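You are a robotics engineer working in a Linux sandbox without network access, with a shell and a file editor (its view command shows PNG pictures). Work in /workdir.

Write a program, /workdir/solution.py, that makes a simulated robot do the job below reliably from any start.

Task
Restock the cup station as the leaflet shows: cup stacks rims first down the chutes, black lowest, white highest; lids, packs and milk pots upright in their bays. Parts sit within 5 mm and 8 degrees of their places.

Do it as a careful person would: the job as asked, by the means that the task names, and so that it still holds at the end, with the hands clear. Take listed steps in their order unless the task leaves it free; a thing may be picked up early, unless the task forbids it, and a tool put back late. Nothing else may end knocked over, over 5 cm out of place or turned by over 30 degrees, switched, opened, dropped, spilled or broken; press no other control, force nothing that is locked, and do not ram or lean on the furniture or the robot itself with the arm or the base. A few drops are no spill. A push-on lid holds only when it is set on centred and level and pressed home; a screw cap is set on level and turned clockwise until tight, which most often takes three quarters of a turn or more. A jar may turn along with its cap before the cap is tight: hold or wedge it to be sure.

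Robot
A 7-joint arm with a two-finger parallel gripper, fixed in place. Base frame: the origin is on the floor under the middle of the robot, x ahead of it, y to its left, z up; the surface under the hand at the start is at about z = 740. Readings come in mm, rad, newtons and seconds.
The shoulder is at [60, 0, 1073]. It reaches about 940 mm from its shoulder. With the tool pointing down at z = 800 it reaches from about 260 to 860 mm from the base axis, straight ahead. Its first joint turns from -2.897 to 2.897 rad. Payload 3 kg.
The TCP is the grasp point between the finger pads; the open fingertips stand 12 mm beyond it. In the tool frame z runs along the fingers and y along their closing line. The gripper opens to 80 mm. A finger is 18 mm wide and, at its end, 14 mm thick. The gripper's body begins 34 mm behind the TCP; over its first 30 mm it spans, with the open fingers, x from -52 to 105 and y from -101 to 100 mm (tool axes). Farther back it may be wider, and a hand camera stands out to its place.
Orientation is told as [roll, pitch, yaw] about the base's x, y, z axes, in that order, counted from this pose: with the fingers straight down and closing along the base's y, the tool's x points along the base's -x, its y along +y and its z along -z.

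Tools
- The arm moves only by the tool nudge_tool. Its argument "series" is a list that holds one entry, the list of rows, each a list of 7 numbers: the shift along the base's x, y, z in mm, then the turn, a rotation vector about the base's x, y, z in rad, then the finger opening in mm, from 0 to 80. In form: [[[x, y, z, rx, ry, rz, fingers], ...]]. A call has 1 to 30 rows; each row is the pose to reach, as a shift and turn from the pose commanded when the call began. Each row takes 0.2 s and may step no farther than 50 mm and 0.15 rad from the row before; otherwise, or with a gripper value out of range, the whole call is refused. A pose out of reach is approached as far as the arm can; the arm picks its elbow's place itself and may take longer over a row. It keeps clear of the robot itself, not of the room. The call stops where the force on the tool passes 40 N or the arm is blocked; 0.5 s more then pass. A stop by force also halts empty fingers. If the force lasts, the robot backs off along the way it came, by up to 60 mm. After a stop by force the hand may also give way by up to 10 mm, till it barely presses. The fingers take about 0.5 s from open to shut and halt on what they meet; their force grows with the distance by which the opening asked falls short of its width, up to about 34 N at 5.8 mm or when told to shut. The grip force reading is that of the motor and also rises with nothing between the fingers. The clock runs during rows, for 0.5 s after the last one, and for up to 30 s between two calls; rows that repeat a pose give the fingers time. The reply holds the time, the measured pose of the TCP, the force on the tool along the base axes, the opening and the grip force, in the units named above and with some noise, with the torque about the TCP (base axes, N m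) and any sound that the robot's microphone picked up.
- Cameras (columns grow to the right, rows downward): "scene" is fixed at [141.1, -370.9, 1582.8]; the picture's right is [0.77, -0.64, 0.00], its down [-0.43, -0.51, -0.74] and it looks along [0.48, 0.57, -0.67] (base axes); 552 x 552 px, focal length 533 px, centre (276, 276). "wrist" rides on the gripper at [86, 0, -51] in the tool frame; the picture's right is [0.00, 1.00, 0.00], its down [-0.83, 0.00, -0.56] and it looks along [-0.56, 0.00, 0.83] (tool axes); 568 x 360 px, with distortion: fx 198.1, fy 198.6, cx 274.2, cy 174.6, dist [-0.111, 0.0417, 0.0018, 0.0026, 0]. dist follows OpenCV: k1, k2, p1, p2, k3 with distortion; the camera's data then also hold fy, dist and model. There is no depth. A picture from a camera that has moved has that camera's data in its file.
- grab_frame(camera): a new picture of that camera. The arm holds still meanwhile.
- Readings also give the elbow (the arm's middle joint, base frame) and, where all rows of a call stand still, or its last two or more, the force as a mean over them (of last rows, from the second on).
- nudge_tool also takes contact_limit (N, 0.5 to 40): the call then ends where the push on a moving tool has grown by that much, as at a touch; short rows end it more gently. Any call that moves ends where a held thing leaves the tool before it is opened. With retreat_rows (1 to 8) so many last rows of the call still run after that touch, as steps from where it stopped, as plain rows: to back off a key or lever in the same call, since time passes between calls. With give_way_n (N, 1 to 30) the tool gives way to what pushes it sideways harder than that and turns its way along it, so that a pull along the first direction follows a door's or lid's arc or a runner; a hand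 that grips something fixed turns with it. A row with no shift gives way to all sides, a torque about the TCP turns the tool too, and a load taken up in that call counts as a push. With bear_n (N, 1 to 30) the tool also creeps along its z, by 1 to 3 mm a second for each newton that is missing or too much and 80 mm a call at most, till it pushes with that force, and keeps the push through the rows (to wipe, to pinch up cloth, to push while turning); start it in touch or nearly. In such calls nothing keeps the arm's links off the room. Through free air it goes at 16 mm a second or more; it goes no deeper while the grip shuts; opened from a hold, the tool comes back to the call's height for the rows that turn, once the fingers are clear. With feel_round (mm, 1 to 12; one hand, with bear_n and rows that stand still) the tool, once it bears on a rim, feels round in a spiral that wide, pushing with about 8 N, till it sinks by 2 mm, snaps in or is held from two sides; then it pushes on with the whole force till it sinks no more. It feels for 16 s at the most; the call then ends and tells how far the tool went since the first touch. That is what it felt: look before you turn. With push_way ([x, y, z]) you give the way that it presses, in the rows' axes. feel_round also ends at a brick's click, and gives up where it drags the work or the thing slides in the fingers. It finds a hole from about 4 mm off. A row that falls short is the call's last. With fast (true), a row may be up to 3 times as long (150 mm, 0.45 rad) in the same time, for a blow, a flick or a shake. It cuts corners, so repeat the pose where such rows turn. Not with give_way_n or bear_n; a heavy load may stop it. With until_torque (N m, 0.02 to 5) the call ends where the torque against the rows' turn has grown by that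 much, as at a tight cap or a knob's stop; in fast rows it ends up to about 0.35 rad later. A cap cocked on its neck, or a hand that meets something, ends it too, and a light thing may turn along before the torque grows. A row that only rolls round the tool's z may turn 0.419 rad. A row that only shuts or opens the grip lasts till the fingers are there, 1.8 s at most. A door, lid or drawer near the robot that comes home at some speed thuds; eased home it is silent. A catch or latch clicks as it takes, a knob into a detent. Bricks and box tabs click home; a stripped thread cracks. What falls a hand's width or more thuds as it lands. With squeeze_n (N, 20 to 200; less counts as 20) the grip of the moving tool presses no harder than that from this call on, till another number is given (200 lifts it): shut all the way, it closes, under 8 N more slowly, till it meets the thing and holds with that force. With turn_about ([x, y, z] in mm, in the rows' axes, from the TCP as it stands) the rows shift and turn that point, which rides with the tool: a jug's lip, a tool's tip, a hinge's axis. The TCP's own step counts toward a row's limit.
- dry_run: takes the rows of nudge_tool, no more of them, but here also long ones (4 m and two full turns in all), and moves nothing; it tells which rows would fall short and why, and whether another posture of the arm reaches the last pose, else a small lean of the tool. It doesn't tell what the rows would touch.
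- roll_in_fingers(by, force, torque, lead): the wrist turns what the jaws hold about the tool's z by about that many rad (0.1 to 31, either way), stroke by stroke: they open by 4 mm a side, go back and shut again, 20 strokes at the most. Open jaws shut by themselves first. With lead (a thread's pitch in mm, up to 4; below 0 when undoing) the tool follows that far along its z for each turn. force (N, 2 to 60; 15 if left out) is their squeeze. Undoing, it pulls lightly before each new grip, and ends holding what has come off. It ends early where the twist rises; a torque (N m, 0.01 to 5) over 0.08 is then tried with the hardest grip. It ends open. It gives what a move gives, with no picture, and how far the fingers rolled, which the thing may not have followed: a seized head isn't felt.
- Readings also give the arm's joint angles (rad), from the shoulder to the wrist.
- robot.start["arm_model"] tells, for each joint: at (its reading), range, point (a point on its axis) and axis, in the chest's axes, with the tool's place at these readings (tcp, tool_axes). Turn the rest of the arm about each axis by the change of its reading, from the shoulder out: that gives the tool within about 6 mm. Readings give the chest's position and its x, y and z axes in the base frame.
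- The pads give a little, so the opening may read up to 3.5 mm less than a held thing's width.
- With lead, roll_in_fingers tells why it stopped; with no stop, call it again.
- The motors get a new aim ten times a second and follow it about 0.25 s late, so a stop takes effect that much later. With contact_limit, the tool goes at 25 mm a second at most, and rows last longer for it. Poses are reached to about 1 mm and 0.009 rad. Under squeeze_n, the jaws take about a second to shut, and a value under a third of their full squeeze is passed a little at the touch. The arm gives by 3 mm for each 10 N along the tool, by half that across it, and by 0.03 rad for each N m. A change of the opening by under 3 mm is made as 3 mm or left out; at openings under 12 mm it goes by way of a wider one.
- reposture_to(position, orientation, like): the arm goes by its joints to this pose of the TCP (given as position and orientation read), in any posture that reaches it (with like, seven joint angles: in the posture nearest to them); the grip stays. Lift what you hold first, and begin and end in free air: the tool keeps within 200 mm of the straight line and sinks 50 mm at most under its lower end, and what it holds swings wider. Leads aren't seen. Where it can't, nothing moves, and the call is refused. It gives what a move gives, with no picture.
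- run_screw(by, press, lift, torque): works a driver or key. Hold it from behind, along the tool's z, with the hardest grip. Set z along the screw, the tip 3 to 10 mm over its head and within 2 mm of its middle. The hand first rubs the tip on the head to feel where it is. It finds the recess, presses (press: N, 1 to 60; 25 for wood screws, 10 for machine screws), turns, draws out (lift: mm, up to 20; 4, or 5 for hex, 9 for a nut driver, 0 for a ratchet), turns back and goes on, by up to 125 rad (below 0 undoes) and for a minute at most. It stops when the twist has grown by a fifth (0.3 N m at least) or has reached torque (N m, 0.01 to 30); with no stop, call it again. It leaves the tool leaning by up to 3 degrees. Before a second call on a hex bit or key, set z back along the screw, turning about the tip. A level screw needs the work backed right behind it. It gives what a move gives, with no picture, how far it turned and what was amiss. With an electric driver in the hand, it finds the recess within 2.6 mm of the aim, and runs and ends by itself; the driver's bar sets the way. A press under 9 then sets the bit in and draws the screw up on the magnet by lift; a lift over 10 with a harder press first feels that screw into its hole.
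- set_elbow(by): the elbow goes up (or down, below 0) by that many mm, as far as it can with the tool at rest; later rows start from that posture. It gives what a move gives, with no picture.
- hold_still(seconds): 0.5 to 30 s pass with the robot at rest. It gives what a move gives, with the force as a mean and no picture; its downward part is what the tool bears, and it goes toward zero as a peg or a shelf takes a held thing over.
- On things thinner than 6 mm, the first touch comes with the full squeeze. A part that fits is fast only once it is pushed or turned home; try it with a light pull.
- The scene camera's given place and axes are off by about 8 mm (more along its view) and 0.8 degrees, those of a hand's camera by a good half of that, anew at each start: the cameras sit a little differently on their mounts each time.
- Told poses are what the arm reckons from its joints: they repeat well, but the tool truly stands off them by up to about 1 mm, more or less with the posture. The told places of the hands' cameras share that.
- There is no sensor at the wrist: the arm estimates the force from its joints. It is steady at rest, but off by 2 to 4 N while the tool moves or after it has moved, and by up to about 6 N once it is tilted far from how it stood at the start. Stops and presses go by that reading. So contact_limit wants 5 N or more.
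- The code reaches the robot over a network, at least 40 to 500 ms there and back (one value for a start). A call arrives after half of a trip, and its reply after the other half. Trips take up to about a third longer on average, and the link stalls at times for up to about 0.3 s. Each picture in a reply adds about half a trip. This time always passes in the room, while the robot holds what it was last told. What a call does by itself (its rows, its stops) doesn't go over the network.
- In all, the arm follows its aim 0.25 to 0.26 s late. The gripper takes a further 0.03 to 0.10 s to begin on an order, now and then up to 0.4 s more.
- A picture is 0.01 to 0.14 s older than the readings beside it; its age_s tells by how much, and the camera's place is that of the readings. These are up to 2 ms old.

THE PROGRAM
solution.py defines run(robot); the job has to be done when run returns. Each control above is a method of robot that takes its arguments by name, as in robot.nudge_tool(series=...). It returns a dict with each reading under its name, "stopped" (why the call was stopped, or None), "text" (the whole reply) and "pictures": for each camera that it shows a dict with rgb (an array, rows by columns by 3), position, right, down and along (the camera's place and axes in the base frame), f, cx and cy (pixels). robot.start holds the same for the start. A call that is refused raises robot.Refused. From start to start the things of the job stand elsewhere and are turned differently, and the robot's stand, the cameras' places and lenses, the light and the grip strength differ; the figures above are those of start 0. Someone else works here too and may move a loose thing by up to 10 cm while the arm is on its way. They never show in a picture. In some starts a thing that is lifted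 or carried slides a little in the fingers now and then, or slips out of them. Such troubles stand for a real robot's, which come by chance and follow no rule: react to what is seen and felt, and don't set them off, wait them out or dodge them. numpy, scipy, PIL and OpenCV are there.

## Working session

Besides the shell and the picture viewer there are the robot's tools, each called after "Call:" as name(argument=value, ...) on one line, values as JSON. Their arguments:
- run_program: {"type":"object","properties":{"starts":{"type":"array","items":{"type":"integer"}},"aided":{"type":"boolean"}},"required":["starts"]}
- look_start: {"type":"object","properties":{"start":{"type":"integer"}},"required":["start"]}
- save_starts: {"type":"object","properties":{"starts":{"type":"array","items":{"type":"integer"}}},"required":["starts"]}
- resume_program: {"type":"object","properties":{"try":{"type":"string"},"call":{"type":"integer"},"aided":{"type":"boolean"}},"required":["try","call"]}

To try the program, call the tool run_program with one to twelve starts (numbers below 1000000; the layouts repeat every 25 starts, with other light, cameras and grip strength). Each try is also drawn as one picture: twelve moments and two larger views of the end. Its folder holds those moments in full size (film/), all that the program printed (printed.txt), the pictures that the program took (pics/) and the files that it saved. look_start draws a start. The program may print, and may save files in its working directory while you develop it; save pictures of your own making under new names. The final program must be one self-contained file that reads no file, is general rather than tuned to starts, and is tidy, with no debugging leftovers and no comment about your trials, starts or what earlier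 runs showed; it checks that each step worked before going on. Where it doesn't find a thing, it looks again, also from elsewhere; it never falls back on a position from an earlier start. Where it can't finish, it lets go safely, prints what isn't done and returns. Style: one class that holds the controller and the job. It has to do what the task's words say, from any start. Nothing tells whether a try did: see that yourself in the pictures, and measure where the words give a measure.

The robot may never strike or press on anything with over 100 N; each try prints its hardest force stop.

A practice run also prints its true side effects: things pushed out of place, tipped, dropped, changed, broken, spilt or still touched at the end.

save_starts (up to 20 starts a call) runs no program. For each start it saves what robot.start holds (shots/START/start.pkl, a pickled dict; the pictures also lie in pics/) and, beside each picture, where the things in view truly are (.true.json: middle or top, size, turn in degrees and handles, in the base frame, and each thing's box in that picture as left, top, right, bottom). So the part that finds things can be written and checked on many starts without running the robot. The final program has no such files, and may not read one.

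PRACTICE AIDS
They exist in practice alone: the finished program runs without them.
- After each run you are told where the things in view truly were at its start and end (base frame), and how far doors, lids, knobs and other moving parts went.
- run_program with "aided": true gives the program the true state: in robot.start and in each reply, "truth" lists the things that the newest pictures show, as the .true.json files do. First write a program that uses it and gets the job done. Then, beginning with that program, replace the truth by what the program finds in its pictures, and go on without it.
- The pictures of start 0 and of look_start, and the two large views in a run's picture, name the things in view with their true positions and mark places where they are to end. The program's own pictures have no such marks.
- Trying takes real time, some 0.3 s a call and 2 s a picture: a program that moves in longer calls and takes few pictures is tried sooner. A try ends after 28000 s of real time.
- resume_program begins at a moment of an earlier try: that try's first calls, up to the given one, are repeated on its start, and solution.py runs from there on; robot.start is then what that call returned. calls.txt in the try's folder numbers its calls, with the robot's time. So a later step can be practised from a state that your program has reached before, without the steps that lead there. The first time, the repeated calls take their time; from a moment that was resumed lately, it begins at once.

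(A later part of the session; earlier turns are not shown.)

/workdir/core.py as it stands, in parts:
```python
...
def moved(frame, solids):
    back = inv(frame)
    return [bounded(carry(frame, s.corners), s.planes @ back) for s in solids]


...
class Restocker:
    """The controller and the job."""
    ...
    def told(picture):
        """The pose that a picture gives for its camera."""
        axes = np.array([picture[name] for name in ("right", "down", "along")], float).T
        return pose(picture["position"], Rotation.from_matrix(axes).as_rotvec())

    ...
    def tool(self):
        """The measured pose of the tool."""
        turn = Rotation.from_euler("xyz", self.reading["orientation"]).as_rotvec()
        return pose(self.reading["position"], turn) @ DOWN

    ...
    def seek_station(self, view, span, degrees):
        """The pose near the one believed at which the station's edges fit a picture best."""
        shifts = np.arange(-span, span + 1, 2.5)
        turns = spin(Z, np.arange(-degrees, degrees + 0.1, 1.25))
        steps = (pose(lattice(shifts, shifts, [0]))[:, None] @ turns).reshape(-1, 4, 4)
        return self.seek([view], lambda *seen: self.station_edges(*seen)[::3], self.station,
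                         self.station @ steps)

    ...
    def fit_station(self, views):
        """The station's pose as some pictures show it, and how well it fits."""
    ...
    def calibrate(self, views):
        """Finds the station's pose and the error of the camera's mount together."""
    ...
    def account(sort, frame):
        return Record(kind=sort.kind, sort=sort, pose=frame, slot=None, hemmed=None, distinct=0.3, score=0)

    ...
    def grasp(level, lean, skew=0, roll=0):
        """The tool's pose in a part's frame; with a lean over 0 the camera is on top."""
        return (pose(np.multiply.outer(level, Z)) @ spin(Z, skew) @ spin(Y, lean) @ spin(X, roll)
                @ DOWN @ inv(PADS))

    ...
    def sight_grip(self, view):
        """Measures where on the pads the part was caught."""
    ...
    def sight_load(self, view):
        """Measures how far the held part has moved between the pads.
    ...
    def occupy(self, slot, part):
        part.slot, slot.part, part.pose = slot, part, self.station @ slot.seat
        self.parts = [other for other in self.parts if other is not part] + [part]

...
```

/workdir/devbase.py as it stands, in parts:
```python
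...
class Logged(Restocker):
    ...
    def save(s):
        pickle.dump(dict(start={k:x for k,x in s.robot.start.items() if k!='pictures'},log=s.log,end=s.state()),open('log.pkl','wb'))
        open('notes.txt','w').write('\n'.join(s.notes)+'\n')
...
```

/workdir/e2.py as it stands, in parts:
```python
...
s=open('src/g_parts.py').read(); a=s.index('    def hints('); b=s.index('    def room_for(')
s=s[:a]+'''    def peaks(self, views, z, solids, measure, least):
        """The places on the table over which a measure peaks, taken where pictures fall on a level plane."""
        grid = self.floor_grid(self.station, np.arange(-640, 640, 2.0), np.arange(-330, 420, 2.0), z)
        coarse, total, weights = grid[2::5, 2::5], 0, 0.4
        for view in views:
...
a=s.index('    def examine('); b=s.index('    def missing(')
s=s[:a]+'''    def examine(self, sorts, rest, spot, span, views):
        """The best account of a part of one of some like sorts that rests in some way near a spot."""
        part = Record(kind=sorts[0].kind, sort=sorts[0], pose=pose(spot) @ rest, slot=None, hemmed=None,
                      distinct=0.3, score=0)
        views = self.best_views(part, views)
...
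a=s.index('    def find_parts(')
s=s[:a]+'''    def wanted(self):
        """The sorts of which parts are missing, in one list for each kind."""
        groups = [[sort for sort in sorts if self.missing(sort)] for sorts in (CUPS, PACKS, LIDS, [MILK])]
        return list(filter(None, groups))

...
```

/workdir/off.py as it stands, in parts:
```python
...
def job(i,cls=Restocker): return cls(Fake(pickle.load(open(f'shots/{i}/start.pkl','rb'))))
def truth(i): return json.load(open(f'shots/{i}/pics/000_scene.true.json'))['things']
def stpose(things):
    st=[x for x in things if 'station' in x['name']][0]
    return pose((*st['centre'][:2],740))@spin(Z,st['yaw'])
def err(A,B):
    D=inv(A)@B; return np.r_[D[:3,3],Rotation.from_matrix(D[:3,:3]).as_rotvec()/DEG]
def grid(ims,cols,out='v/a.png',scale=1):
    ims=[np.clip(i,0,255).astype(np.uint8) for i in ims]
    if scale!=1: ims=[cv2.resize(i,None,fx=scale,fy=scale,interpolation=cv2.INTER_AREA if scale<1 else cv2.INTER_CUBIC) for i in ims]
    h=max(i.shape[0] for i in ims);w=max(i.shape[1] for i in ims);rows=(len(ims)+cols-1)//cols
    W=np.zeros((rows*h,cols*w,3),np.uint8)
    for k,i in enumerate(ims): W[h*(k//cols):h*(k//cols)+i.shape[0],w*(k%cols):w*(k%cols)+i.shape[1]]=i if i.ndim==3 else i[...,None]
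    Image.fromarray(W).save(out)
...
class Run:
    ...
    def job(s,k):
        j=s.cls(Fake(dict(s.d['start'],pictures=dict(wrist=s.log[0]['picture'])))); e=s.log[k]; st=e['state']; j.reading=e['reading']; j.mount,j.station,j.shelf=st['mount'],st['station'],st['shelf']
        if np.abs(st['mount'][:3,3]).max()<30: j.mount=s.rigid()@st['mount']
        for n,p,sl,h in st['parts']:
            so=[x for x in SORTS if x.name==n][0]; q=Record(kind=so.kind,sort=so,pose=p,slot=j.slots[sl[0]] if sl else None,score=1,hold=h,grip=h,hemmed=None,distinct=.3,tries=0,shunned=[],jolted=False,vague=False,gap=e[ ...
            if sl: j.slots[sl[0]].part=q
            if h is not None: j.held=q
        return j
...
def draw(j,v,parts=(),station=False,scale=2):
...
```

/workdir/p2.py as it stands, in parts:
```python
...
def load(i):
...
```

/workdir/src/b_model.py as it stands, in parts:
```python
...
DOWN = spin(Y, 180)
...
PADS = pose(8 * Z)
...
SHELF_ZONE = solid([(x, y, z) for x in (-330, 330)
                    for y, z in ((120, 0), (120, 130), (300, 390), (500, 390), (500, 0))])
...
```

Call:
run_program(starts=[300,301,302,303,304,305,306,307,308,309])

```text
start 300: the program ran to its end; ended at 1109 s after 787 calls; force stops 0; side effects: none; picture: runs/036_start300/film.png
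truly, at the start (base frame, mm): cup station middle [562.0, 295.0, 837.0], turned -90.0 degrees; black espresso cup stack middle [595.0, 575.0, 808.0], turned -99.0 degrees; brown espresso cup stack middle [680.0, 666.0, 808.0], turned -77.0 degrees; white espresso cup stack middle [415.0, 667.0, 808.0], turned 77.0 degrees; black espresso cup stack middle [717.0, 583.0, 808.0], turned 82.0 degrees; brown espresso cup stack middle [393.0, 444.0, 808.0], turned -60.0 degrees; white espresso cup stack middle [593.0, 699.0, 808.0], turned -90.0 degrees; black espresso lid stack middle [573.0, -76.0, 763.0], turned -31.0 degrees; white espresso lid stack middle [472.0, 15.0, 763.0], turned -101.0 degrees; black espresso lid stack middle [375.0, 83.0, 763.0], turned -112.0 degrees; stirrer pack middle [656.0, 6.0, 789.0], turned -145.0 degrees; stirrer pack middle [559.0, 15.0, 789.0], turned -136.0 degrees; sugar pack middle [788.0, -10.0, 789.0], turned -32.0 degrees; sugar pack middle [720.0, -90.0, 789.0], turned -39.0 degrees; coffee pack middle [715.0, -198.0, 789.0], turned -161.0 degrees; coffee pack middle [730.0, 170.0, 790.0], turned 42.0 degrees
truly, at the end (base frame, mm): cup station middle [562.0, 295.0, 837.0], turned -90.0 degrees; black espresso cup stack middle [505.0, 120.0, 820.0], turned 137.0 degrees; brown espresso cup stack middle [552.0, 124.0, 868.0], turned 96.0 degrees; white espresso cup stack middle [598.0, 469.0, 916.0], turned 98.0 degrees; black espresso cup stack middle [504.0, 469.0, 821.0], turned -126.0 degrees; brown espresso cup stack middle [551.0, 469.0, 868.0], turned 165.0 degrees; white espresso cup stack middle [600.0, 120.0, 915.0], turned 43.0 degrees; black espresso lid stack middle [542.0, 366.0, 771.0], turned 11.0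 degrees; white espresso lid stack middle [542.0, 295.0, 771.0], turned 152.0 degrees; black espresso lid stack middle [542.0, 224.0, 771.0], turned -77.0 degrees; stirrer pack middle [600.0, 347.0, 841.0], turned -90.0 degrees; stirrer pack middle [599.0, 383.0, 841.0], turned -90.0 degrees; sugar pack middle [599.0, 278.0, 841.0], turned -90.0 degrees; sugar pack middle [599.0, 313.0, 841.0], turned -90.0 degrees; coffee pack middle [599.0, 209.0, 841.0], turned -90.0 degrees; coffee pack middle [600.0, 244.0, 841.0], turned 90.0 degrees
the coffee pack slipped out of the fingers
the station is restocked

start 301: the program ran to its end; ended at 1159 s after 779 calls; force stops 0; side effects: none; picture: runs/036_start301/film.png
truly, at the start (base frame, mm): cup station middle [531.0, 269.0, 837.0], turned -91.0 degrees; black espresso cup stack middle [521.0, 533.0, 808.0], turned -104.0 degrees; brown espresso cup stack middle [647.0, 612.0, 808.0], turned 133.0 degrees; white espresso cup stack middle [331.0, 647.0, 808.0], turned -102.0 degrees; black espresso cup stack middle [494.0, 707.0, 808.0], turned 44.0 degrees; brown espresso cup stack middle [396.0, 543.0, 808.0], turned -105.0 degrees; white espresso cup stack middle [541.0, 618.0, 808.0], turned -88.0 degrees; black espresso lid stack middle [363.0, -140.0, 763.0], turned -98.0 degrees; white espresso lid stack middle [380.0, -22.0, 763.0], turned -91.0 degrees; black espresso lid stack middle [299.0, -53.0, 763.0], turned -94.0 degrees; stirrer pack middle [540.0, -25.0, 789.0], turned -104.0 degrees; stirrer pack middle [558.0, -110.0, 789.0], turned 20.0 degrees; sugar pack middle [458.0, -81.0, 789.0], turned 55.0 degrees; sugar pack middle [456.0, -7.0, 789.0], turned -18.0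 degrees; coffee pack middle [411.0, -248.0, 789.0], turned -51.0 degrees; coffee pack middle [531.0, -219.0, 789.0], turned -55.0 degrees
truly, at the end (base frame, mm): cup station middle [531.0, 269.0, 837.0], turned -91.0 degrees; black espresso cup stack middle [470.0, 97.0, 820.0], turned 165.0 degrees; brown espresso cup stack middle [518.0, 96.0, 868.0], turned -138.0 degrees; white espresso cup stack middle [571.0, 441.0, 916.0], turned -83.0 degrees; black espresso cup stack middle [476.0, 444.0, 820.0], turned -116.0 degrees; brown espresso cup stack middle [524.0, 441.0, 868.0], turned 139.0 degrees; white espresso cup stack middle [565.0, 96.0, 915.0], turned -68.0 degrees; black espresso lid stack middle [512.0, 340.0, 771.0], turned 153.0 degrees; white espresso lid stack middle [509.0, 268.0, 771.0], turned 154.0 degrees; black espresso lid stack middle [510.0, 199.0, 771.0], turned 5.0 degrees; stirrer pack middle [570.0, 354.0, 841.0], turned -91.0 degrees; stirrer pack middle [569.0, 319.0, 841.0], turned 90.0 degrees; sugar pack middle [569.0, 284.0, 841.0], turned 89.0 degrees; sugar pack middle [568.0, 251.0, 841.0], turned 89.0 degrees; coffee pack middle [569.0, 217.0, 841.0], turned 89.0 degrees; coffee pack middle [567.0, 182.0, 841.0], turned 89.0 degrees
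the sugar pack met something on its way down
the station is restocked

start 302: the program ran to its end; ended at 1060 s after 723 calls; force stops 0; side effects: none; picture: runs/036_start302/film.png
truly, at the start (base frame, mm): cup station middle [507.0, -186.0, 837.0], turned -136.0 degrees; black espresso cup stack middle [726.0, 42.0, 808.0], turned -138.0 degrees; brown espresso cup stack middle [851.0, 53.0, 808.0], turned 21.0 degrees; white espresso cup stack middle [680.0, 189.0, 808.0], turned 122.0 degrees; black espresso cup stack middle [768.0, -77.0, 808.0], turned 135.0 degrees; brown espresso cup stack middle [540.0, 113.0, 808.0], turned -71.0 degrees; white espresso cup stack middle [759.0, 117.0, 808.0], turned -137.0 degrees; black espresso lid stack middle [119.0, -427.0, 763.0], turned 20.0 degrees; white espresso lid stack middle [136.0, -297.0, 763.0], turned -34.0 degrees; black espresso lid stack middle [245.0, -189.0, 763.0], turned 12.0 degrees; stirrer pack middle [399.0, -51.0, 789.0], turned -140.0 degrees; stirrer pack middle [166.0, -564.0, 789.0], turned -173.0 degrees; sugar pack middle [351.0, -491.0, 789.0], turned 126.0 degrees; sugar pack middle [191.0, -363.0, 789.0], turned -111.0 degrees; coffee pack middle [468.0, -514.0, 789.0], turned -120.0 degrees; coffee pack middle [439.0, -591.0, 789.0], turned 78.0 degrees
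truly, at the end (base frame, mm): cup station middle [507.0, -186.0, 837.0], turned -136.0 degrees; black espresso cup stack middle [342.0, -266.0, 821.0], turned 83.0 degrees; brown espresso cup stack middle [374.0, -300.0, 868.0], turned -134.0 degrees; white espresso cup stack middle [406.0, -335.0, 915.0], turned 52.0 degrees; black espresso cup stack middle [590.0, -25.0, 820.0], turned 35.0 degrees; brown espresso cup stack middle [625.0, -58.0, 868.0], turned -165.0 degrees; white espresso cup stack middle [658.0, -92.0, 915.0], turned -113.0 degrees; black espresso lid stack middle [544.0, -123.0, 771.0], turned 46.0 degrees; white espresso lid stack middle [492.0, -170.0, 771.0], turned -171.0 degrees; black espresso lid stack middle [441.0, -221.0, 771.0], turned -70.0 degrees; stirrer pack middle [571.0, -177.0, 841.0], turned -136.0 degrees; stirrer pack middle [595.0, -153.0, 841.0], turned -136.0 degrees; sugar pack middle [545.0, -201.0, 841.0], turned -136.0 degrees; sugar pack middle [520.0, -225.0, 841.0], turned -136.0 degrees; coffee pack middle [495.0, -248.0, 841.0], turned -136.0 degrees; coffee pack middle [471.0, -273.0, 841.0], turned -136.0 degrees
the station is restocked

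start 303: the program ran to its end; ended at 1813 s after 1017 calls; force stops 0; side effects: none; picture: runs/036_start303/film.png
truly, at the start (base frame, mm): cup station middle [538.0, 243.0, 837.0], turned -88.0 degrees; black espresso cup stack middle [527.0, 521.0, 808.0], turned -93.0 degrees; brown espresso cup stack middle [632.0, 655.0, 808.0], turned -170.0 degrees; white espresso cup stack middle [436.0, 666.0, 808.0], turned -60.0 degrees; black espresso cup stack middle [722.0, 534.0, 808.0], turned -144.0 degrees; brown espresso cup stack middle [442.0, 519.0, 808.0], turned -91.0 degrees; white espresso cup stack middle [624.0, 567.0, 808.0], turned -70.0 degrees; black espresso lid stack middle [364.0, -163.0, 763.0], turned 48.0 degrees; white espresso lid stack middle [454.0, -43.0, 763.0], turned -96.0 degrees; black espresso lid stack middle [359.0, 52.0, 763.0], turned 174.0 degrees; stirrer pack middle [636.0, -86.0, 789.0], turned -144.0 degrees; stirrer pack middle [478.0, -127.0, 789.0], turned -54.0 degrees; sugar pack middle [542.0, -243.0, 789.0], turned -85.0 degrees; sugar pack middle [558.0, -112.0, 789.0], turned 71.0 degrees; coffee pack middle [653.0, -11.0, 789.0], turned -137.0 degrees; coffee pack middle [552.0, -52.0, 789.0], turned 92.0 degrees
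truly, at the end (base frame, mm): cup station middle [538.0, 243.0, 837.0], turned -88.0 degrees; black espresso cup stack middle [475.0, 417.0, 820.0], turned -163.0 degrees; brown espresso cup stack middle [533.0, 69.0, 868.0], turned 26.0 degrees; white espresso cup stack middle [570.0, 419.0, 915.0], turned -41.0 degrees; black espresso cup stack middle [486.0, 69.0, 821.0], turned 10.0 degrees; brown espresso cup stack middle [522.0, 415.0, 868.0], turned 166.0 degrees; white espresso cup stack middle [581.0, 68.0, 915.0], turned 141.0 degrees; black espresso lid stack middle [520.0, 173.0, 771.0], turned 114.0 degrees; white espresso lid stack middle [515.0, 243.0, 777.0], turned 164.0 degrees; black espresso lid stack middle [516.0, 314.0, 771.0], turned 170.0 degrees; stirrer pack middle [574.0, 331.0, 841.0], turned -88.0 degrees; stirrer pack middle [574.0, 296.0, 841.0], turned -88.0 degrees; sugar pack middle [575.0, 262.0, 841.0], turned -88.0 degrees; sugar pack middle [576.0, 226.0, 841.0], turned 92.0 degrees; coffee pack middle [578.0, 193.0, 841.0], turned 92.0 degrees; coffee pack middle [578.0, 158.0, 841.0], turned -88.0 degrees
the black cup stack slipped out of the fingers
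the arm refuses a move: it found no way there; nothing moved
the arm does not take the planned posture
the coffee pack slipped out of the fingers
the coffee pack slipped out of the fingers
the black lid stack slipped out of the fingers
the black lid stack has slid in the fingers
the black lid stack has slid in the fingers
the milk pot is not in the fingers
the milk pot slipped out of the fingers
the station is restocked

start 304: the program ran to its end; ended at 1238 s after 914 calls; force stops 0; side effects: none; picture: runs/036_start304/film.png
truly, at the start (base frame, mm): cup station middle [588.0, 260.0, 837.0], turned -90.0 degrees; black espresso cup stack middle [607.0, 525.0, 808.0], turned -68.0 degrees; brown espresso cup stack middle [666.0, 678.0, 808.0], turned -91.0 degrees; white espresso cup stack middle [460.0, 633.0, 808.0], turned 158.0 degrees; black espresso cup stack middle [693.0, 555.0, 808.0], turned 172.0 degrees; brown espresso cup stack middle [517.0, 532.0, 808.0], turned -83.0 degrees; white espresso cup stack middle [565.0, 627.0, 808.0], turned -119.0 degrees; black espresso lid stack middle [497.0, -143.0, 763.0], turned 104.0 degrees; white espresso lid stack middle [407.0, 136.0, 763.0], turned -80.0 degrees; black espresso lid stack middle [414.0, 35.0, 763.0], turned -123.0 degrees; stirrer pack middle [434.0, 311.0, 789.0], turned 108.0 degrees; stirrer pack middle [753.0, -122.0, 789.0], turned -25.0 degrees; sugar pack middle [736.0, 74.0, 789.0], turned 173.0 degrees; sugar pack middle [604.0, -148.0, 789.0], turned 55.0 degrees; coffee pack middle [653.0, -50.0, 789.0], turned 63.0 degrees; coffee pack middle [722.0, 14.0, 789.0], turned -71.0 degrees
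truly, at the end (base frame, mm): cup station middle [586.0, 260.0, 837.0], turned -91.0 degrees; black espresso cup stack middle [531.0, 434.0, 820.0], turned 136.0 degrees; brown espresso cup stack middle [573.0, 87.0, 868.0], turned 42.0 degrees; white espresso cup stack middle [626.0, 435.0, 915.0], turned -165.0 degrees; black espresso cup stack middle [526.0, 86.0, 820.0], turned 15.0 degrees; brown espresso cup stack middle [579.0, 432.0, 868.0], turned 163.0 degrees; white espresso cup stack middle [621.0, 88.0, 915.0], turned -83.0 degrees; black espresso lid stack middle [567.0, 332.0, 771.0], turned 167.0 degrees; white espresso lid stack middle [565.0, 262.0, 771.0], turned 4.0 degrees; black espresso lid stack middle [564.0, 190.0, 771.0], turned -129.0 degrees; stirrer pack middle [625.0, 346.0, 841.0], turned 89.0 degrees; stirrer pack middle [625.0, 312.0, 841.0], turned 88.0 degrees; sugar pack middle [624.0, 242.0, 841.0], turned -91.0 degrees; sugar pack middle [625.0, 277.0, 841.0], turned 89.0 degrees; coffee pack middle [621.0, 174.0, 841.0], turned -91.0 degrees; coffee pack middle [623.0, 208.0, 841.0], turned 89.0 degrees
the arm does not take the planned posture
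the black lid stack is not in the fingers
the black lid stack has slid in the fingers
the station is restocked

start 305: the program ran to its end; ended at 1191 s after 803 calls; force stops 0; side effects: none; picture: runs/036_start305/film.png
truly, at the start (base frame, mm): cup station middle [574.0, -208.0, 837.0], turned -138.0 degrees; black espresso cup stack middle [752.0, -15.0, 808.0], turned -137.0 degrees; brown espresso cup stack middle [831.0, 135.0, 808.0], turned -71.0 degrees; white espresso cup stack middle [722.0, 160.0, 808.0], turned 66.0 degrees; black espresso cup stack middle [859.0, -71.0, 808.0], turned -167.0 degrees; brown espresso cup stack middle [682.0, 70.0, 808.0], turned -121.0 degrees; white espresso cup stack middle [826.0, 18.0, 808.0], turned -135.0 degrees; black espresso lid stack middle [290.0, -537.0, 763.0], turned 67.0 degrees; white espresso lid stack middle [320.0, -389.0, 763.0], turned -149.0 degrees; black espresso lid stack middle [222.0, -290.0, 763.0], turned -144.0 degrees; stirrer pack middle [427.0, -425.0, 789.0], turned 111.0 degrees; stirrer pack middle [473.0, -502.0, 789.0], turned -82.0 degrees; sugar pack middle [127.0, -468.0, 789.0], turned 72.0 degrees; sugar pack middle [315.0, -189.0, 789.0], turned -34.0 degrees; coffee pack middle [204.0, -581.0, 789.0], turned 1.0 degrees; coffee pack middle [149.0, -344.0, 789.0], turned -7.0 degrees
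truly, at the end (base frame, mm): cup station middle [574.0, -208.0, 837.0], turned -138.0 degrees; black espresso cup stack middle [664.0, -49.0, 821.0], turned 109.0 degrees; brown espresso cup stack middle [438.0, -317.0, 868.0], turned -4.0 degrees; white espresso cup stack middle [470.0, -352.0, 916.0], turned 12.0 degrees; black espresso cup stack middle [406.0, -282.0, 820.0], turned 50.0 degrees; brown espresso cup stack middle [696.0, -83.0, 868.0], turned 148.0 degrees; white espresso cup stack middle [727.0, -120.0, 915.0], turned -111.0 degrees; black espresso lid stack middle [612.0, -145.0, 771.0], turned 109.0 degrees; white espresso lid stack middle [559.0, -190.0, 771.0], turned 79.0 degrees; black espresso lid stack middle [507.0, -239.0, 771.0], turned -29.0 degrees; stirrer pack middle [639.0, -200.0, 841.0], turned 42.0 degrees; stirrer pack middle [663.0, -178.0, 841.0], turned -138.0 degrees; sugar pack middle [613.0, -224.0, 841.0], turned -138.0 degrees; sugar pack middle [587.0, -247.0, 841.0], turned 42.0 degrees; coffee pack middle [535.0, -294.0, 841.0], turned 42.0 degrees; coffee pack middle [561.0, -272.0, 841.0], turned 42.0 degrees
the black cup stack has slid in the fingers
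the brown cup stack met something on its way down
the station is restocked

start 306: the program ran to its end; ended at 1150 s after 839 calls; force stops 0; side effects: none; picture: runs/036_start306/film.png
truly, at the start (base frame, mm): cup station middle [441.0, 371.0, 837.0], turned -45.0 degrees; black espresso cup stack middle [344.0, 645.0, 808.0], turned -28.0 degrees; brown espresso cup stack middle [265.0, 699.0, 808.0], turned -61.0 degrees; white espresso cup stack middle [95.0, 610.0, 808.0], turned -60.0 degrees; black espresso cup stack middle [428.0, 802.0, 808.0], turned 21.0 degrees; brown espresso cup stack middle [260.0, 575.0, 808.0], turned 122.0 degrees; white espresso cup stack middle [180.0, 665.0, 808.0], turned -55.0 degrees; black espresso lid stack middle [643.0, 127.0, 763.0], turned -40.0 degrees; white espresso lid stack middle [601.0, -33.0, 763.0], turned -89.0 degrees; black espresso lid stack middle [526.0, 46.0, 763.0], turned -51.0 degrees; stirrer pack middle [734.0, -21.0, 789.0], turned 128.0 degrees; stirrer pack middle [799.0, 173.0, 789.0], turned 143.0 degrees; sugar pack middle [811.0, 377.0, 789.0], turned 141.0 degrees; sugar pack middle [860.0, 332.0, 789.0], turned -6.0 degrees; coffee pack middle [703.0, 321.0, 789.0], turned -176.0 degrees; coffee pack middle [544.0, 486.0, 789.0], turned 53.0 degrees
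truly, at the end (base frame, mm): cup station middle [441.0, 371.0, 837.0], turned -45.0 degrees; black espresso cup stack middle [278.0, 453.0, 820.0], turned -70.0 degrees; brown espresso cup stack middle [557.0, 240.0, 869.0], turned -136.0 degrees; white espresso cup stack middle [592.0, 272.0, 916.0], turned -52.0 degrees; black espresso cup stack middle [525.0, 206.0, 821.0], turned -132.0 degrees; brown espresso cup stack middle [313.0, 485.0, 868.0], turned 60.0 degrees; white espresso cup stack middle [344.0, 520.0, 916.0], turned -46.0 degrees; black espresso lid stack middle [477.0, 307.0, 771.0], turned -85.0 degrees; white espresso lid stack middle [426.0, 355.0, 771.0], turned -44.0 degrees; black espresso lid stack middle [376.0, 406.0, 771.0], turned -23.0 degrees; stirrer pack middle [408.0, 459.0, 841.0], turned 134.0 degrees; stirrer pack middle [431.0, 434.0, 841.0], turned 135.0 degrees; sugar pack middle [480.0, 386.0, 841.0], turned 135.0 degrees; sugar pack middle [454.0, 409.0, 841.0], turned 135.0 degrees; coffee pack middle [504.0, 360.0, 841.0], turned 135.0 degrees; coffee pack middle [529.0, 336.0, 841.0], turned -45.0 degrees
the sugar pack met something on its way down
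the sugar pack met something on its way down
the station is restocked

start 307: the program ran to its end; ended at 1265 s after 809 calls; force stops 0; side effects: none; picture: runs/036_start307/film.png
truly, at the start (base frame, mm): cup station middle [350.0, -474.0, 837.0], turned 180.0 degrees; black espresso cup stack middle [606.0, -528.0, 808.0], turned -178.0 degrees; brown espresso cup stack middle [777.0, -574.0, 808.0], turned -103.0 degrees; white espresso cup stack middle [723.0, -382.0, 808.0], turned 98.0 degrees; black espresso cup stack middle [633.0, -611.0, 808.0], turned 32.0 degrees; brown espresso cup stack middle [635.0, -404.0, 808.0], turned -154.0 degrees; white espresso cup stack middle [721.0, -464.0, 808.0], turned -175.0 degrees; black espresso lid stack middle [-55.0, -379.0, 763.0], turned 143.0 degrees; white espresso lid stack middle [75.0, -383.0, 763.0], turned 166.0 degrees; black espresso lid stack middle [82.0, -289.0, 763.0], turned 170.0 degrees; stirrer pack middle [175.0, -618.0, 789.0], turned 80.0 degrees; stirrer pack middle [-32.0, -702.0, 789.0], turned 134.0 degrees; sugar pack middle [10.0, -528.0, 789.0], turned 164.0 degrees; sugar pack middle [75.0, -502.0, 789.0], turned 178.0 degrees; coffee pack middle [77.0, -652.0, 789.0], turned -99.0 degrees; coffee pack middle [-39.0, -460.0, 789.0], turned -67.0 degrees
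truly, at the end (base frame, mm): cup station middle [349.0, -472.0, 837.0], turned 179.0 degrees; black espresso cup stack middle [173.0, -413.0, 820.0], turned 74.0 degrees; brown espresso cup stack middle [173.0, -460.0, 868.0], turned 51.0 degrees; white espresso cup stack middle [520.0, -512.0, 915.0], turned 133.0 degrees; black espresso cup stack middle [524.0, -417.0, 820.0], turned -155.0 degrees; brown espresso cup stack middle [523.0, -464.0, 868.0], turned -106.0 degrees; white espresso cup stack middle [174.0, -508.0, 915.0], turned 25.0 degrees; black espresso lid stack middle [420.0, -452.0, 771.0], turned 34.0 degrees; white espresso lid stack middle [349.0, -450.0, 771.0], turned 63.0 degrees; black espresso lid stack middle [278.0, -451.0, 771.0], turned 28.0 degrees; stirrer pack middle [401.0, -510.0, 841.0], turned -1.0 degrees; stirrer pack middle [435.0, -511.0, 841.0], turned 179.0 degrees; sugar pack middle [330.0, -510.0, 841.0], turned 179.0 degrees; sugar pack middle [365.0, -511.0, 841.0], turned 179.0 degrees; coffee pack middle [296.0, -510.0, 841.0], turned 0.0 degrees; coffee pack middle [262.0, -509.0, 841.0], turned 179.0 degrees
the station is restocked

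start 308: the program ran to its end; ended at 1255 s after 873 calls; force stops 0; side effects: none; picture: runs/036_start308/film.png
truly, at the start (base frame, mm): cup station middle [512.0, 300.0, 837.0], turned -45.0 degrees; black espresso cup stack middle [368.0, 578.0, 808.0], turned -34.0 degrees; brown espresso cup stack middle [242.0, 678.0, 808.0], turned 130.0 degrees; white espresso cup stack middle [198.0, 498.0, 808.0], turned -47.0 degrees; brown espresso cup stack middle [227.0, 334.0, 808.0], turned 137.0 degrees; white espresso cup stack middle [305.0, 513.0, 808.0], turned -17.0 degrees; black espresso lid stack middle [733.0, -43.0, 763.0], turned 111.0 degrees; white espresso lid stack middle [507.0, 35.0, 763.0], turned -41.0 degrees; black espresso lid stack middle [642.0, 36.0, 763.0], turned -43.0 degrees; stirrer pack middle [779.0, 255.0, 790.0], turned -34.0 degrees; stirrer pack middle [753.0, 161.0, 789.0], turned 76.0 degrees; sugar pack middle [813.0, -112.0, 789.0], turned 87.0 degrees; sugar pack middle [887.0, 288.0, 789.0], turned -102.0 degrees; coffee pack middle [447.0, 119.0, 789.0], turned 53.0 degrees; coffee pack middle [798.0, 27.0, 789.0], turned 126.0 degrees; milk pot middle [300.0, 283.0, 753.0], turned 149.0 degrees
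truly, at the end (base frame, mm): cup station middle [511.0, 300.0, 837.0], turned -45.0 degrees; black espresso cup stack middle [345.0, 384.0, 820.0], turned -70.0 degrees; brown espresso cup stack middle [628.0, 168.0, 868.0], turned 88.0 degrees; white espresso cup stack middle [414.0, 449.0, 915.0], turned -53.0 degrees; black espresso cup stack middle [594.0, 136.0, 821.0], turned 15.0 degrees; brown espresso cup stack middle [379.0, 417.0, 868.0], turned 127.0 degrees; white espresso cup stack middle [661.0, 203.0, 915.0], turned 29.0 degrees; black espresso lid stack middle [546.0, 234.0, 771.0], turned 120.0 degrees; white espresso lid stack middle [496.0, 285.0, 771.0], turned -44.0 degrees; black espresso lid stack middle [446.0, 336.0, 771.0], turned -47.0 degrees; stirrer pack middle [477.0, 388.0, 841.0], turned -45.0 degrees; stirrer pack middle [500.0, 364.0, 841.0], turned 135.0 degrees; sugar pack middle [525.0, 339.0, 841.0], turned 135.0 degrees; sugar pack middle [549.0, 314.0, 841.0], turned -45.0 degrees; coffee pack middle [574.0, 290.0, 841.0], turned -45.0 degrees; coffee pack middle [599.0, 265.0, 841.0], turned 135.0 degrees
the stirrer pack met something on its way down
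the station is restocked

start 309: the program ran to its end; ended at 1250 s after 818 calls; force stops 0; side effects: none; picture: runs/036_start309/film.png
truly, at the start (base frame, mm): cup station middle [474.0, 150.0, 837.0], turned -90.0 degrees; black espresso cup stack middle [554.0, 420.0, 808.0], turned -118.0 degrees; brown espresso cup stack middle [567.0, 521.0, 808.0], turned -82.0 degrees; white espresso cup stack middle [293.0, 424.0, 808.0], turned -95.0 degrees; black espresso cup stack middle [686.0, 458.0, 808.0], turned 35.0 degrees; brown espresso cup stack middle [429.0, 438.0, 808.0], turned -92.0 degrees; white espresso cup stack middle [475.0, 557.0, 808.0], turned -95.0 degrees; black espresso lid stack middle [346.0, -241.0, 763.0], turned 174.0 degrees; white espresso lid stack middle [478.0, -145.0, 763.0], turned -62.0 degrees; black espresso lid stack middle [319.0, -132.0, 763.0], turned -113.0 degrees; stirrer pack middle [732.0, -225.0, 789.0], turned 77.0 degrees; stirrer pack middle [274.0, -254.0, 789.0], turned -90.0 degrees; sugar pack middle [556.0, -230.0, 789.0], turned -13.0 degrees; sugar pack middle [626.0, 6.0, 789.0], turned -77.0 degrees; coffee pack middle [662.0, -173.0, 789.0], turned 50.0 degrees; coffee pack middle [623.0, -359.0, 789.0], turned 150.0 degrees
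truly, at the end (base frame, mm): cup station middle [472.0, 151.0, 837.0], turned -91.0 degrees; black espresso cup stack middle [416.0, 328.0, 820.0], turned -137.0 degrees; brown espresso cup stack middle [459.0, -23.0, 868.0], turned -83.0 degrees; white espresso cup stack middle [511.0, 322.0, 915.0], turned 97.0 degrees; black espresso cup stack middle [412.0, -25.0, 820.0], turned -116.0 degrees; brown espresso cup stack middle [464.0, 323.0, 868.0], turned 176.0 degrees; white espresso cup stack middle [507.0, -21.0, 915.0], turned 136.0 degrees; black espresso lid stack middle [451.0, 222.0, 771.0], turned -146.0 degrees; white espresso lid stack middle [449.0, 151.0, 771.0], turned -129.0 degrees; black espresso lid stack middle [451.0, 82.0, 771.0], turned 92.0 degrees; stirrer pack middle [511.0, 237.0, 841.0], turned 90.0 degrees; stirrer pack middle [511.0, 202.0, 841.0], turned -90.0 degrees; sugar pack middle [509.0, 168.0, 841.0], turned 89.0 degrees; sugar pack middle [509.0, 134.0, 841.0], turned -91.0 degrees; coffee pack middle [509.0, 99.0, 841.0], turned 89.0 degrees; coffee pack middle [509.0, 64.0, 841.0], turned -91.0 degrees
the black cup stack met something on its way down
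the sugar pack slipped out of the fingers
the stirrer pack met something on its way down
the station is restocked
```

```bash
cd /workdir && python - <<'E'
from PIL import Image, ImageDraw
import numpy as np,glob
fs=sorted(glob.glob('runs/036_start303/pics/*_wrist.png'),key=lambda f:int(f.split('/')[-1].split('_')[0]))
print(len(fs))
ks=list(range(len(fs)-66,len(fs)-18))
W=Image.new('RGB',(284*6,180*8))
for i,k in enumerate(ks):
    m=Image.open(fs[k]).convert('RGB').resize((284,180),Image.LANCZOS); ImageDraw.Draw(m).text((3,3),str(k),fill=(255,0,0))
    W.paste(m,((i%6)*284,(i//6)*180))
W.save('v/a.png')
W=Image.new('RGB',(568*3,360))
for i,k in enumerate((-3,-2,-1)):
    W.paste(Image.open(fs[k]).convert('RGB').crop((142,60,426,240)).resize((568,360),Image.LANCZOS),(i*568,0))
W.save('v/b.png')
E
grep -n "def seated" -A32 src/*.py | cut -d- -f3- | head -60
```

```text
226
src/g_parts.py:207:    def seated(self, part, views):
        """Whether pictures show a part in its place, by its edges and the colour of its top.

        They have to agree, but for a black lid stack, whose edges show from some sides only.
        """
        if part.sort is LIDS[0] and len(views) > 1:
            return any(self.seated(part, [view]) for view in views)
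        score, frame = self.seek(views, self.outline(part), part.pose, part.pose @ NEARBY)
        top = max(part.sort.patches, key=lambda patch: patch[0][0, 2])
        return score > part.sort.seated and (self.colour_share(part, frame, *top, views) or 0) > 0.4

    def absent(self, view, place):
        """Forgets the loose parts near a pose that a picture does not show, and returns them."""
        gone = [part for part in self.loose() if norm((part.pose - place)[:2, 3]) < NEAR
                and self.presence(part, view) < part.distinct]
        for part in gone:
            part.distinct -= 0.12
            self.forget(part)
        return gone

    def review(self, view):
        """Checks that the loose parts near the hand are still where they were."""
        if gone := self.absent(view, view.tool):
            raise Setback(f"the {gone[0].sort.name} is not seen where it was")

    def wanted(self):
        """The sorts of which parts are missing, in one list for each kind."""
        groups = [[sort for sort in sorts if self.missing(sort)] for sorts in (CUPS, PACKS, LIDS, [MILK])]
        return list(filter(None, groups))

    def adopt(self, accounts, least=None):
        """Takes the accounts that are sure, or over some score, for true: the best first, and none that clash."""
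        for part in sorted(accounts, key=lambda part: -part.score):
```

View /workdir/v/a.png

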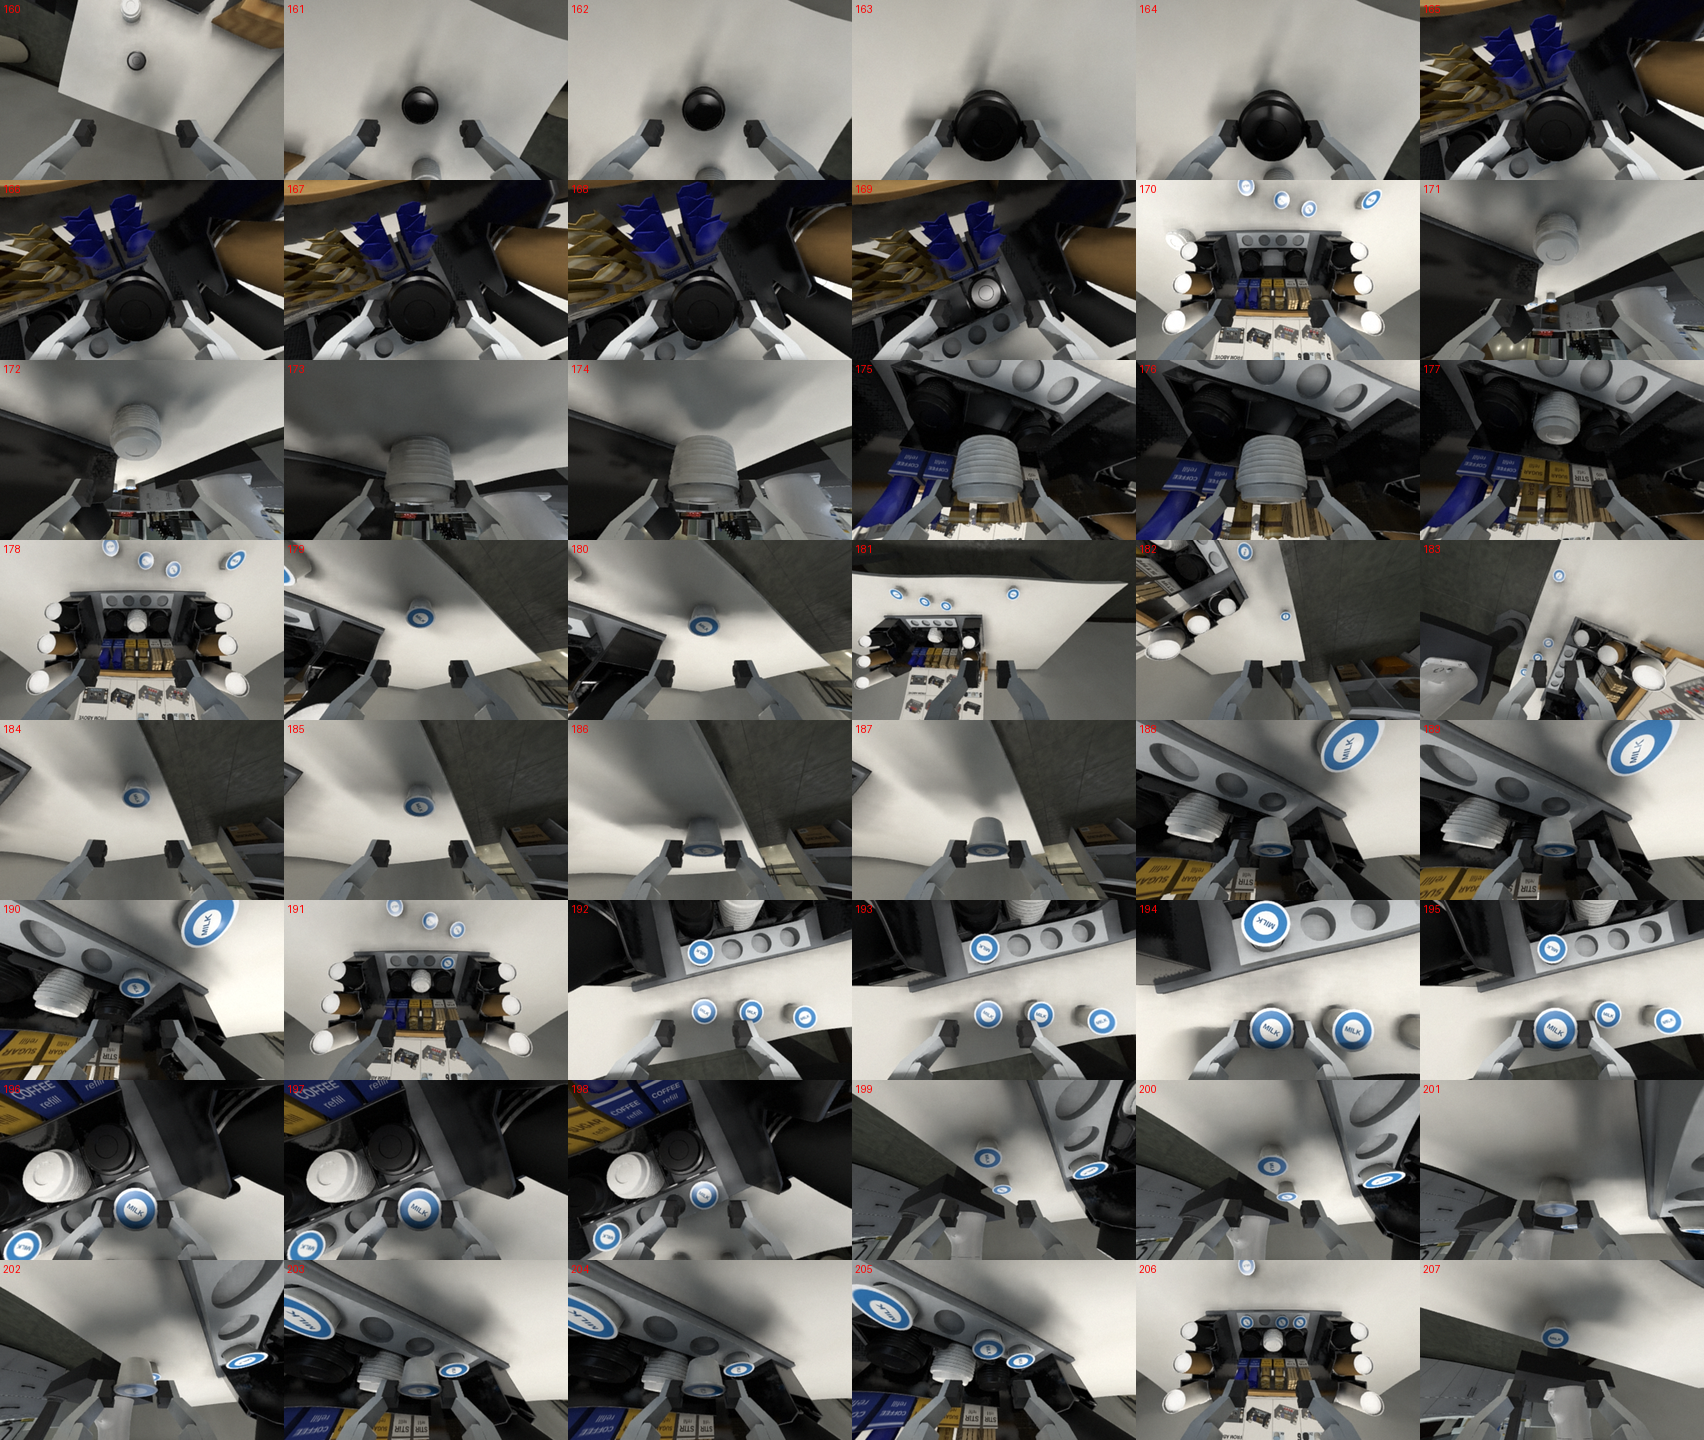

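View /workdir/v/b.png

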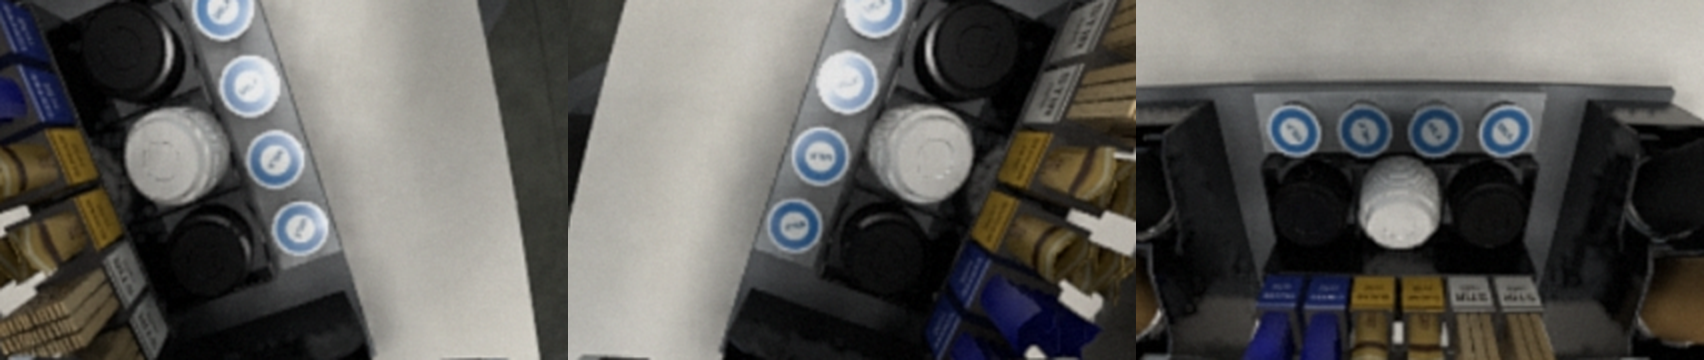

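```bash
cd /workdir && sed -n '/    def view(self/,/    def project/p' src/c_cam.py; sed -n '/    def tool(self/,/^$/p' src/*.py; sed -n '/    def seek(self/,/^$/p;/    def front_views/,/^$/p' src/*.py; sed -n '/^class Run/,$p' off.py | head -30; ls runs/036_start303 runs/036_start303/pics | head -14; cat runs/036_start303/pics/$(ls runs/036_start303/pics | grep json | head -1) | head -c 600; grep grab_frame runs/036_start303/calls.txt | sed -n '174,179p'
```

```text
    def view(self, picture, on_hand=True):
        """A picture with its camera and a mask of what the hand leaves free."""
        rgb = np.asarray(picture["rgb"])
        view = Record(rgb=rgb, told=self.told(picture), on_hand=on_hand, tool=self.tool(),
                      focus=np.array([picture["f"], picture.get("fy", picture["f"])]),
                      centre=np.array([picture["cx"], picture["cy"]]),
                      lens=picture.get("dist", [0] * 5), tones=None,
                      joints=self.joints(), free=np.ones(rgb.shape[:2], np.uint8))
        view.smooth = blur(np.float32(rgb), 0.9)
        slopes = np.stack(np.gradient(view.smooth, axis=(1, 0)), -1)
        view.slopes, view.grain = np.float16(slopes), max(1.5, 2 * float(np.median(norm(slopes, axis=(2, 3)))))
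        if on_hand:
            palm = block((-18, 21), (-101, 101), (-46, -35))
            view.free = self.beside(view, moved(view.tool, self.fingers(self.reading["grip_width"]) + [palm]))
        view.free = cv2.erode(view.free, np.ones((9, 9) if on_hand else (3, 3)), borderValue=0)
        return view

    def beside(self, view, solids):
        """A mask of the free pixels on which none of some solids falls."""
        mask = view.free.copy()
        for s in solids:
            cv2.fillConvexPoly(mask, cv2.convexHull(self.project(view, skin([s], 25)).astype(np.int32)), 0)
        return mask

    def look(self):
        if self.held:
            self.held.pose = self.tool() @ self.held.hold
        return self.view(self.robot.grab_frame(camera="wrist")["pictures"]["wrist"])

    def eye(self, view):
        """The camera's pose; that of the hand's camera follows from its measured mount."""
        return view.tool @ self.mount if view.on_hand else view.told

    def project(self, view, points):
    def tool(self):
        """The measured pose of the tool."""
        turn = Rotation.from_euler("xyz", self.reading["orientation"]).as_rotvec()
        return pose(self.reading["position"], turn) @ DOWN

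    def seek(self, views, model, frame, trials):
        """Of some poses near a frame, the one at which a model's edges fit best, with its score."""
        total, count = np.zeros(len(trials)), 0
        for view in views:
            edges = model(view, frame)
            count += len(edges)
            for first in range(0, len(trials) if len(edges) else 0, 1000):
                batch = slice(first, first + 1000)
                total[batch] += self.agreement(view, trials[batch], edges).sum(1)
        return total.max() / max(count, 20), trials[total.argmax()]

    def front_views(self):
        """Pictures of the station from its right, its left and its front."""
        return [view for shot in STATION_SHOTS[2::-1] for view in self.look_at(*shot)]

class Run:
    """a logged run: Run(path).at(k) -> (job in the state of picture k, view)"""
    def __init__(s,path,cls=Restocker):
        s.path='runs/'+path; s.d=pickle.load(open(s.path+'/log.pkl','rb')); s.log=s.d['log']; s.cls=cls
        s.files=sorted(glob.glob(s.path+'/pics/*_wrist.png'),key=lambda f:int(f.split('/')[-1].split('_')[0]))[-len(s.log):]
    def rigid(s):
        if not hasattr(s,'_r'):
            R=[]
            for e in s.log:
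                rd=e['reading']; T=pose(rd['position'],Rotation.from_euler('xyz',rd['orientation']).as_rotvec())@DOWN; R.append((inv(T)@Restocker.told(e['picture']))[:3,:3])
            s._r=pose((86.2,0,-50.47),Rotation.from_matrix(np.array(R)).mean().as_rotvec())
        return s._r
    def rgb(s,k): return np.array(Image.open(s.files[k]).convert('RGB'))
    def job(s,k):
        j=s.cls(Fake(dict(s.d['start'],pictures=dict(wrist=s.log[0]['picture'])))); e=s.log[k]; st=e['state']; j.reading=e['reading']; j.mount,j.station,j.shelf=st['mount'],st['station'],st['shelf']
        if np.abs(st['mount'][:3,3]).max()<30: j.mount=s.rigid()@st['mount']
        for n,p,sl,h in st['parts']:
            so=[x for x in SORTS if x.name==n][0]; q=Record(kind=so.kind,sort=so,pose=p,slot=j.slots[sl[0]] if sl else None,score=1,hold=h,grip=h,hemmed=None,distinct=.3,tries=0,shunned=[],jolted=False,vague=False,gap=e['reading']['grip_width']); j.parts.append(q)
            if sl: j.slots[sl[0]].part=q
            if h is not None: j.held=q
        return j
    def view(s,j,k):
        r=j.reading; j.reading=s.log[k]['reading']; v=j.view(dict(s.log[k]['picture'],rgb=s.rgb(k))); j.reading=r; v.truth=s.log[k]['truth']; v.n=k; return v
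    def at(s,k):
        j=s.job(k); return j,s.view(j,k)
def draw(j,v,parts=(),station=False,scale=2):
    im=cv2.resize(np.clip(v.rgb,0,255).astype(np.uint8),None,fx=scale,fy=scale,interpolation=cv2.INTER_CUBIC)
    sets=[(carry(p.pose,j.outline(p)(v,p.pose)[:,:3]),(255,0,0)) for p in parts]
    if station: sets.append((carry(j.station,j.station_edges(v,j.station)[:,:3]),(0,255,0)))
    for pts,c in sets:
runs/036_start303:
calls.txt
film
film.png
pics
printed.txt
solution.py

runs/036_start303/pics:
000_scene.json
000_scene.png
000_wrist.json
000_wrist.png
003_wrist.json
{"position": [158.6, -321.5, 1644.8], "right": [0.778, -0.6283, 0.0], "down": [-0.4992, -0.6182, -0.6072], "along": [0.3815, 0.4724, -0.7946], "f": 491.4, "cx": 276.0, "cy": 276.0, "age_s": 0.082}793 1469.4 s grab_frame
798 1484.4 s grab_frame
800 1487.2 s grab_frame
809 1500.8 s grab_frame
811 1503.8 s grab_frame
815 1511.0 s grab_frame
```

Call:
save_starts(starts=[303])

```text
shots/303: start.pkl, pics/000_scene.true.json, pics/000_wrist.true.json
```

```bash
cd /workdir && sed -n '798,810p' runs/036_start303/calls.txt | tr '\n' ';'; cat > bare.py <<'E'
from off import *
class Bare:
    """a run without a log: views rebuilt from the saved pictures"""
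    def __init__(s,name,start):
        s.files=sorted(glob.glob(f'runs/{name}/pics/*_wrist.png'),key=lambda f:int(f.split('/')[-1].split('_')[0]))
        s.j=j=job(start); s.m0=j.mount.copy(); s.r0=j.reading
        close=[s.view(k) for k in range(1,8)]; wide=[s.view(k) for k in range(8,16)]
        j.station=stpose(truth(start)); j.shelf=moved(j.station,[SHELF_ZONE]); j.station=j.seek_station(close[0],40,7.5)[1]
        s.q=j.calibrate(close+wide[2:6])
    def view(s,k,width=80):
        p=json.load(open(s.files[k][:-3]+'json')); p['rgb']=np.array(Image.open(s.files[k]).convert('RGB'))
        T=Restocker.told(p)@inv(s.m0); R=T@inv(DOWN)
        s.j.reading=dict(s.r0,position=T[:3,3],orientation=Rotation.from_matrix(R[:3,:3]).as_euler('xyz'),grip_width=width)
        return s.j.view(p)
    def fill(s,n=19):
        for sl in s.j.slots[:n]: s.j.occupy(sl,s.j.account(sl.sort,s.j.station@sl.seat))
E
cat > b6.py <<'E'
from bare import *
B=Bare('036_start303',303); j=B.j; print(B.q,err(stpose(truth(303)),j.station)); B.fill(14)
slot=j.slots[14]; p=j.account(slot.sort,j.station@slot.seat); ims=[]
nominal=inv(j.grasp(35,30))
for k in (173,174,175,176):
    v=B.view(k,60)
    j.held=p
    if k==173:
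        p.hold=nominal; print('grip',j.sight_grip(v)); p.gap=60; p.jolted=False
    else:
        p.pose=v.tool@p.hold; q=j.sight_load(v); print(k,q,err(PADS,p.hold@inv(nominal)@PADS))
    if k>174:
        st=j.fit_station([v])[0]; print(' lid in seat frame',(inv(st@slot.seat)@p.pose)[:3,[3,2]].T.round(2).tolist(),'stat',err(j.station,st),'tool z',(inv(st)@v.tool)[:3,2].round(2),(inv(st)@v.tool)[:3,1].round(2))
    ims.append(draw(j,v,[p],scale=3)[330:1000,450:1200])
grid(ims,2)
E
python b6.py
```

```text
798 1484.4 s grab_frame;799 1486.8 s nudge_tool;800 1487.2 s grab_frame;801 1489.0 s nudge_tool;802 1490.3 s nudge_tool;803 1491.7 s nudge_tool;804 1493.0 s nudge_tool;805 1495.9 s nudge_tool;806 1497.5 s nudge_tool;807 1499.0 s nudge_tool;808 1500.4 s nudge_tool;809 1500.8 s grab_frame;810 1503.3 s reposture_to;0.8552225183892712 [-0.48 -0.42  0.    0.    0.   -0.25]
grip 0.22500579814427268
174 0.13894688401193178 [ 0.06 -0.15 -0.11  0.   -0.2   0.  ]
175 0.20469919098372477 [-0.01  0.01  0.02  0.    0.15 -0.  ]
 lid in seat frame [[-8.29, 26.39, 92.61], [0.24, -0.73, 0.65]] stat [-0.08  0.01 -0.03  0.    0.   -0.06] tool z [-0.11  0.32 -0.94] [-0.95 -0.31 -0.  ]
176 0.15338493974991807 [ 0.02  0.24 -0.03  0.    0.12  0.  ]
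 lid in seat frame [[-8.95, 23.94, 78.14], [0.24, -0.73, 0.64]] stat [-0.09 -0.1   0.12  0.    0.   -0.04] tool z [-0.11  0.33 -0.94] [-0.95 -0.31  0.  ]
```

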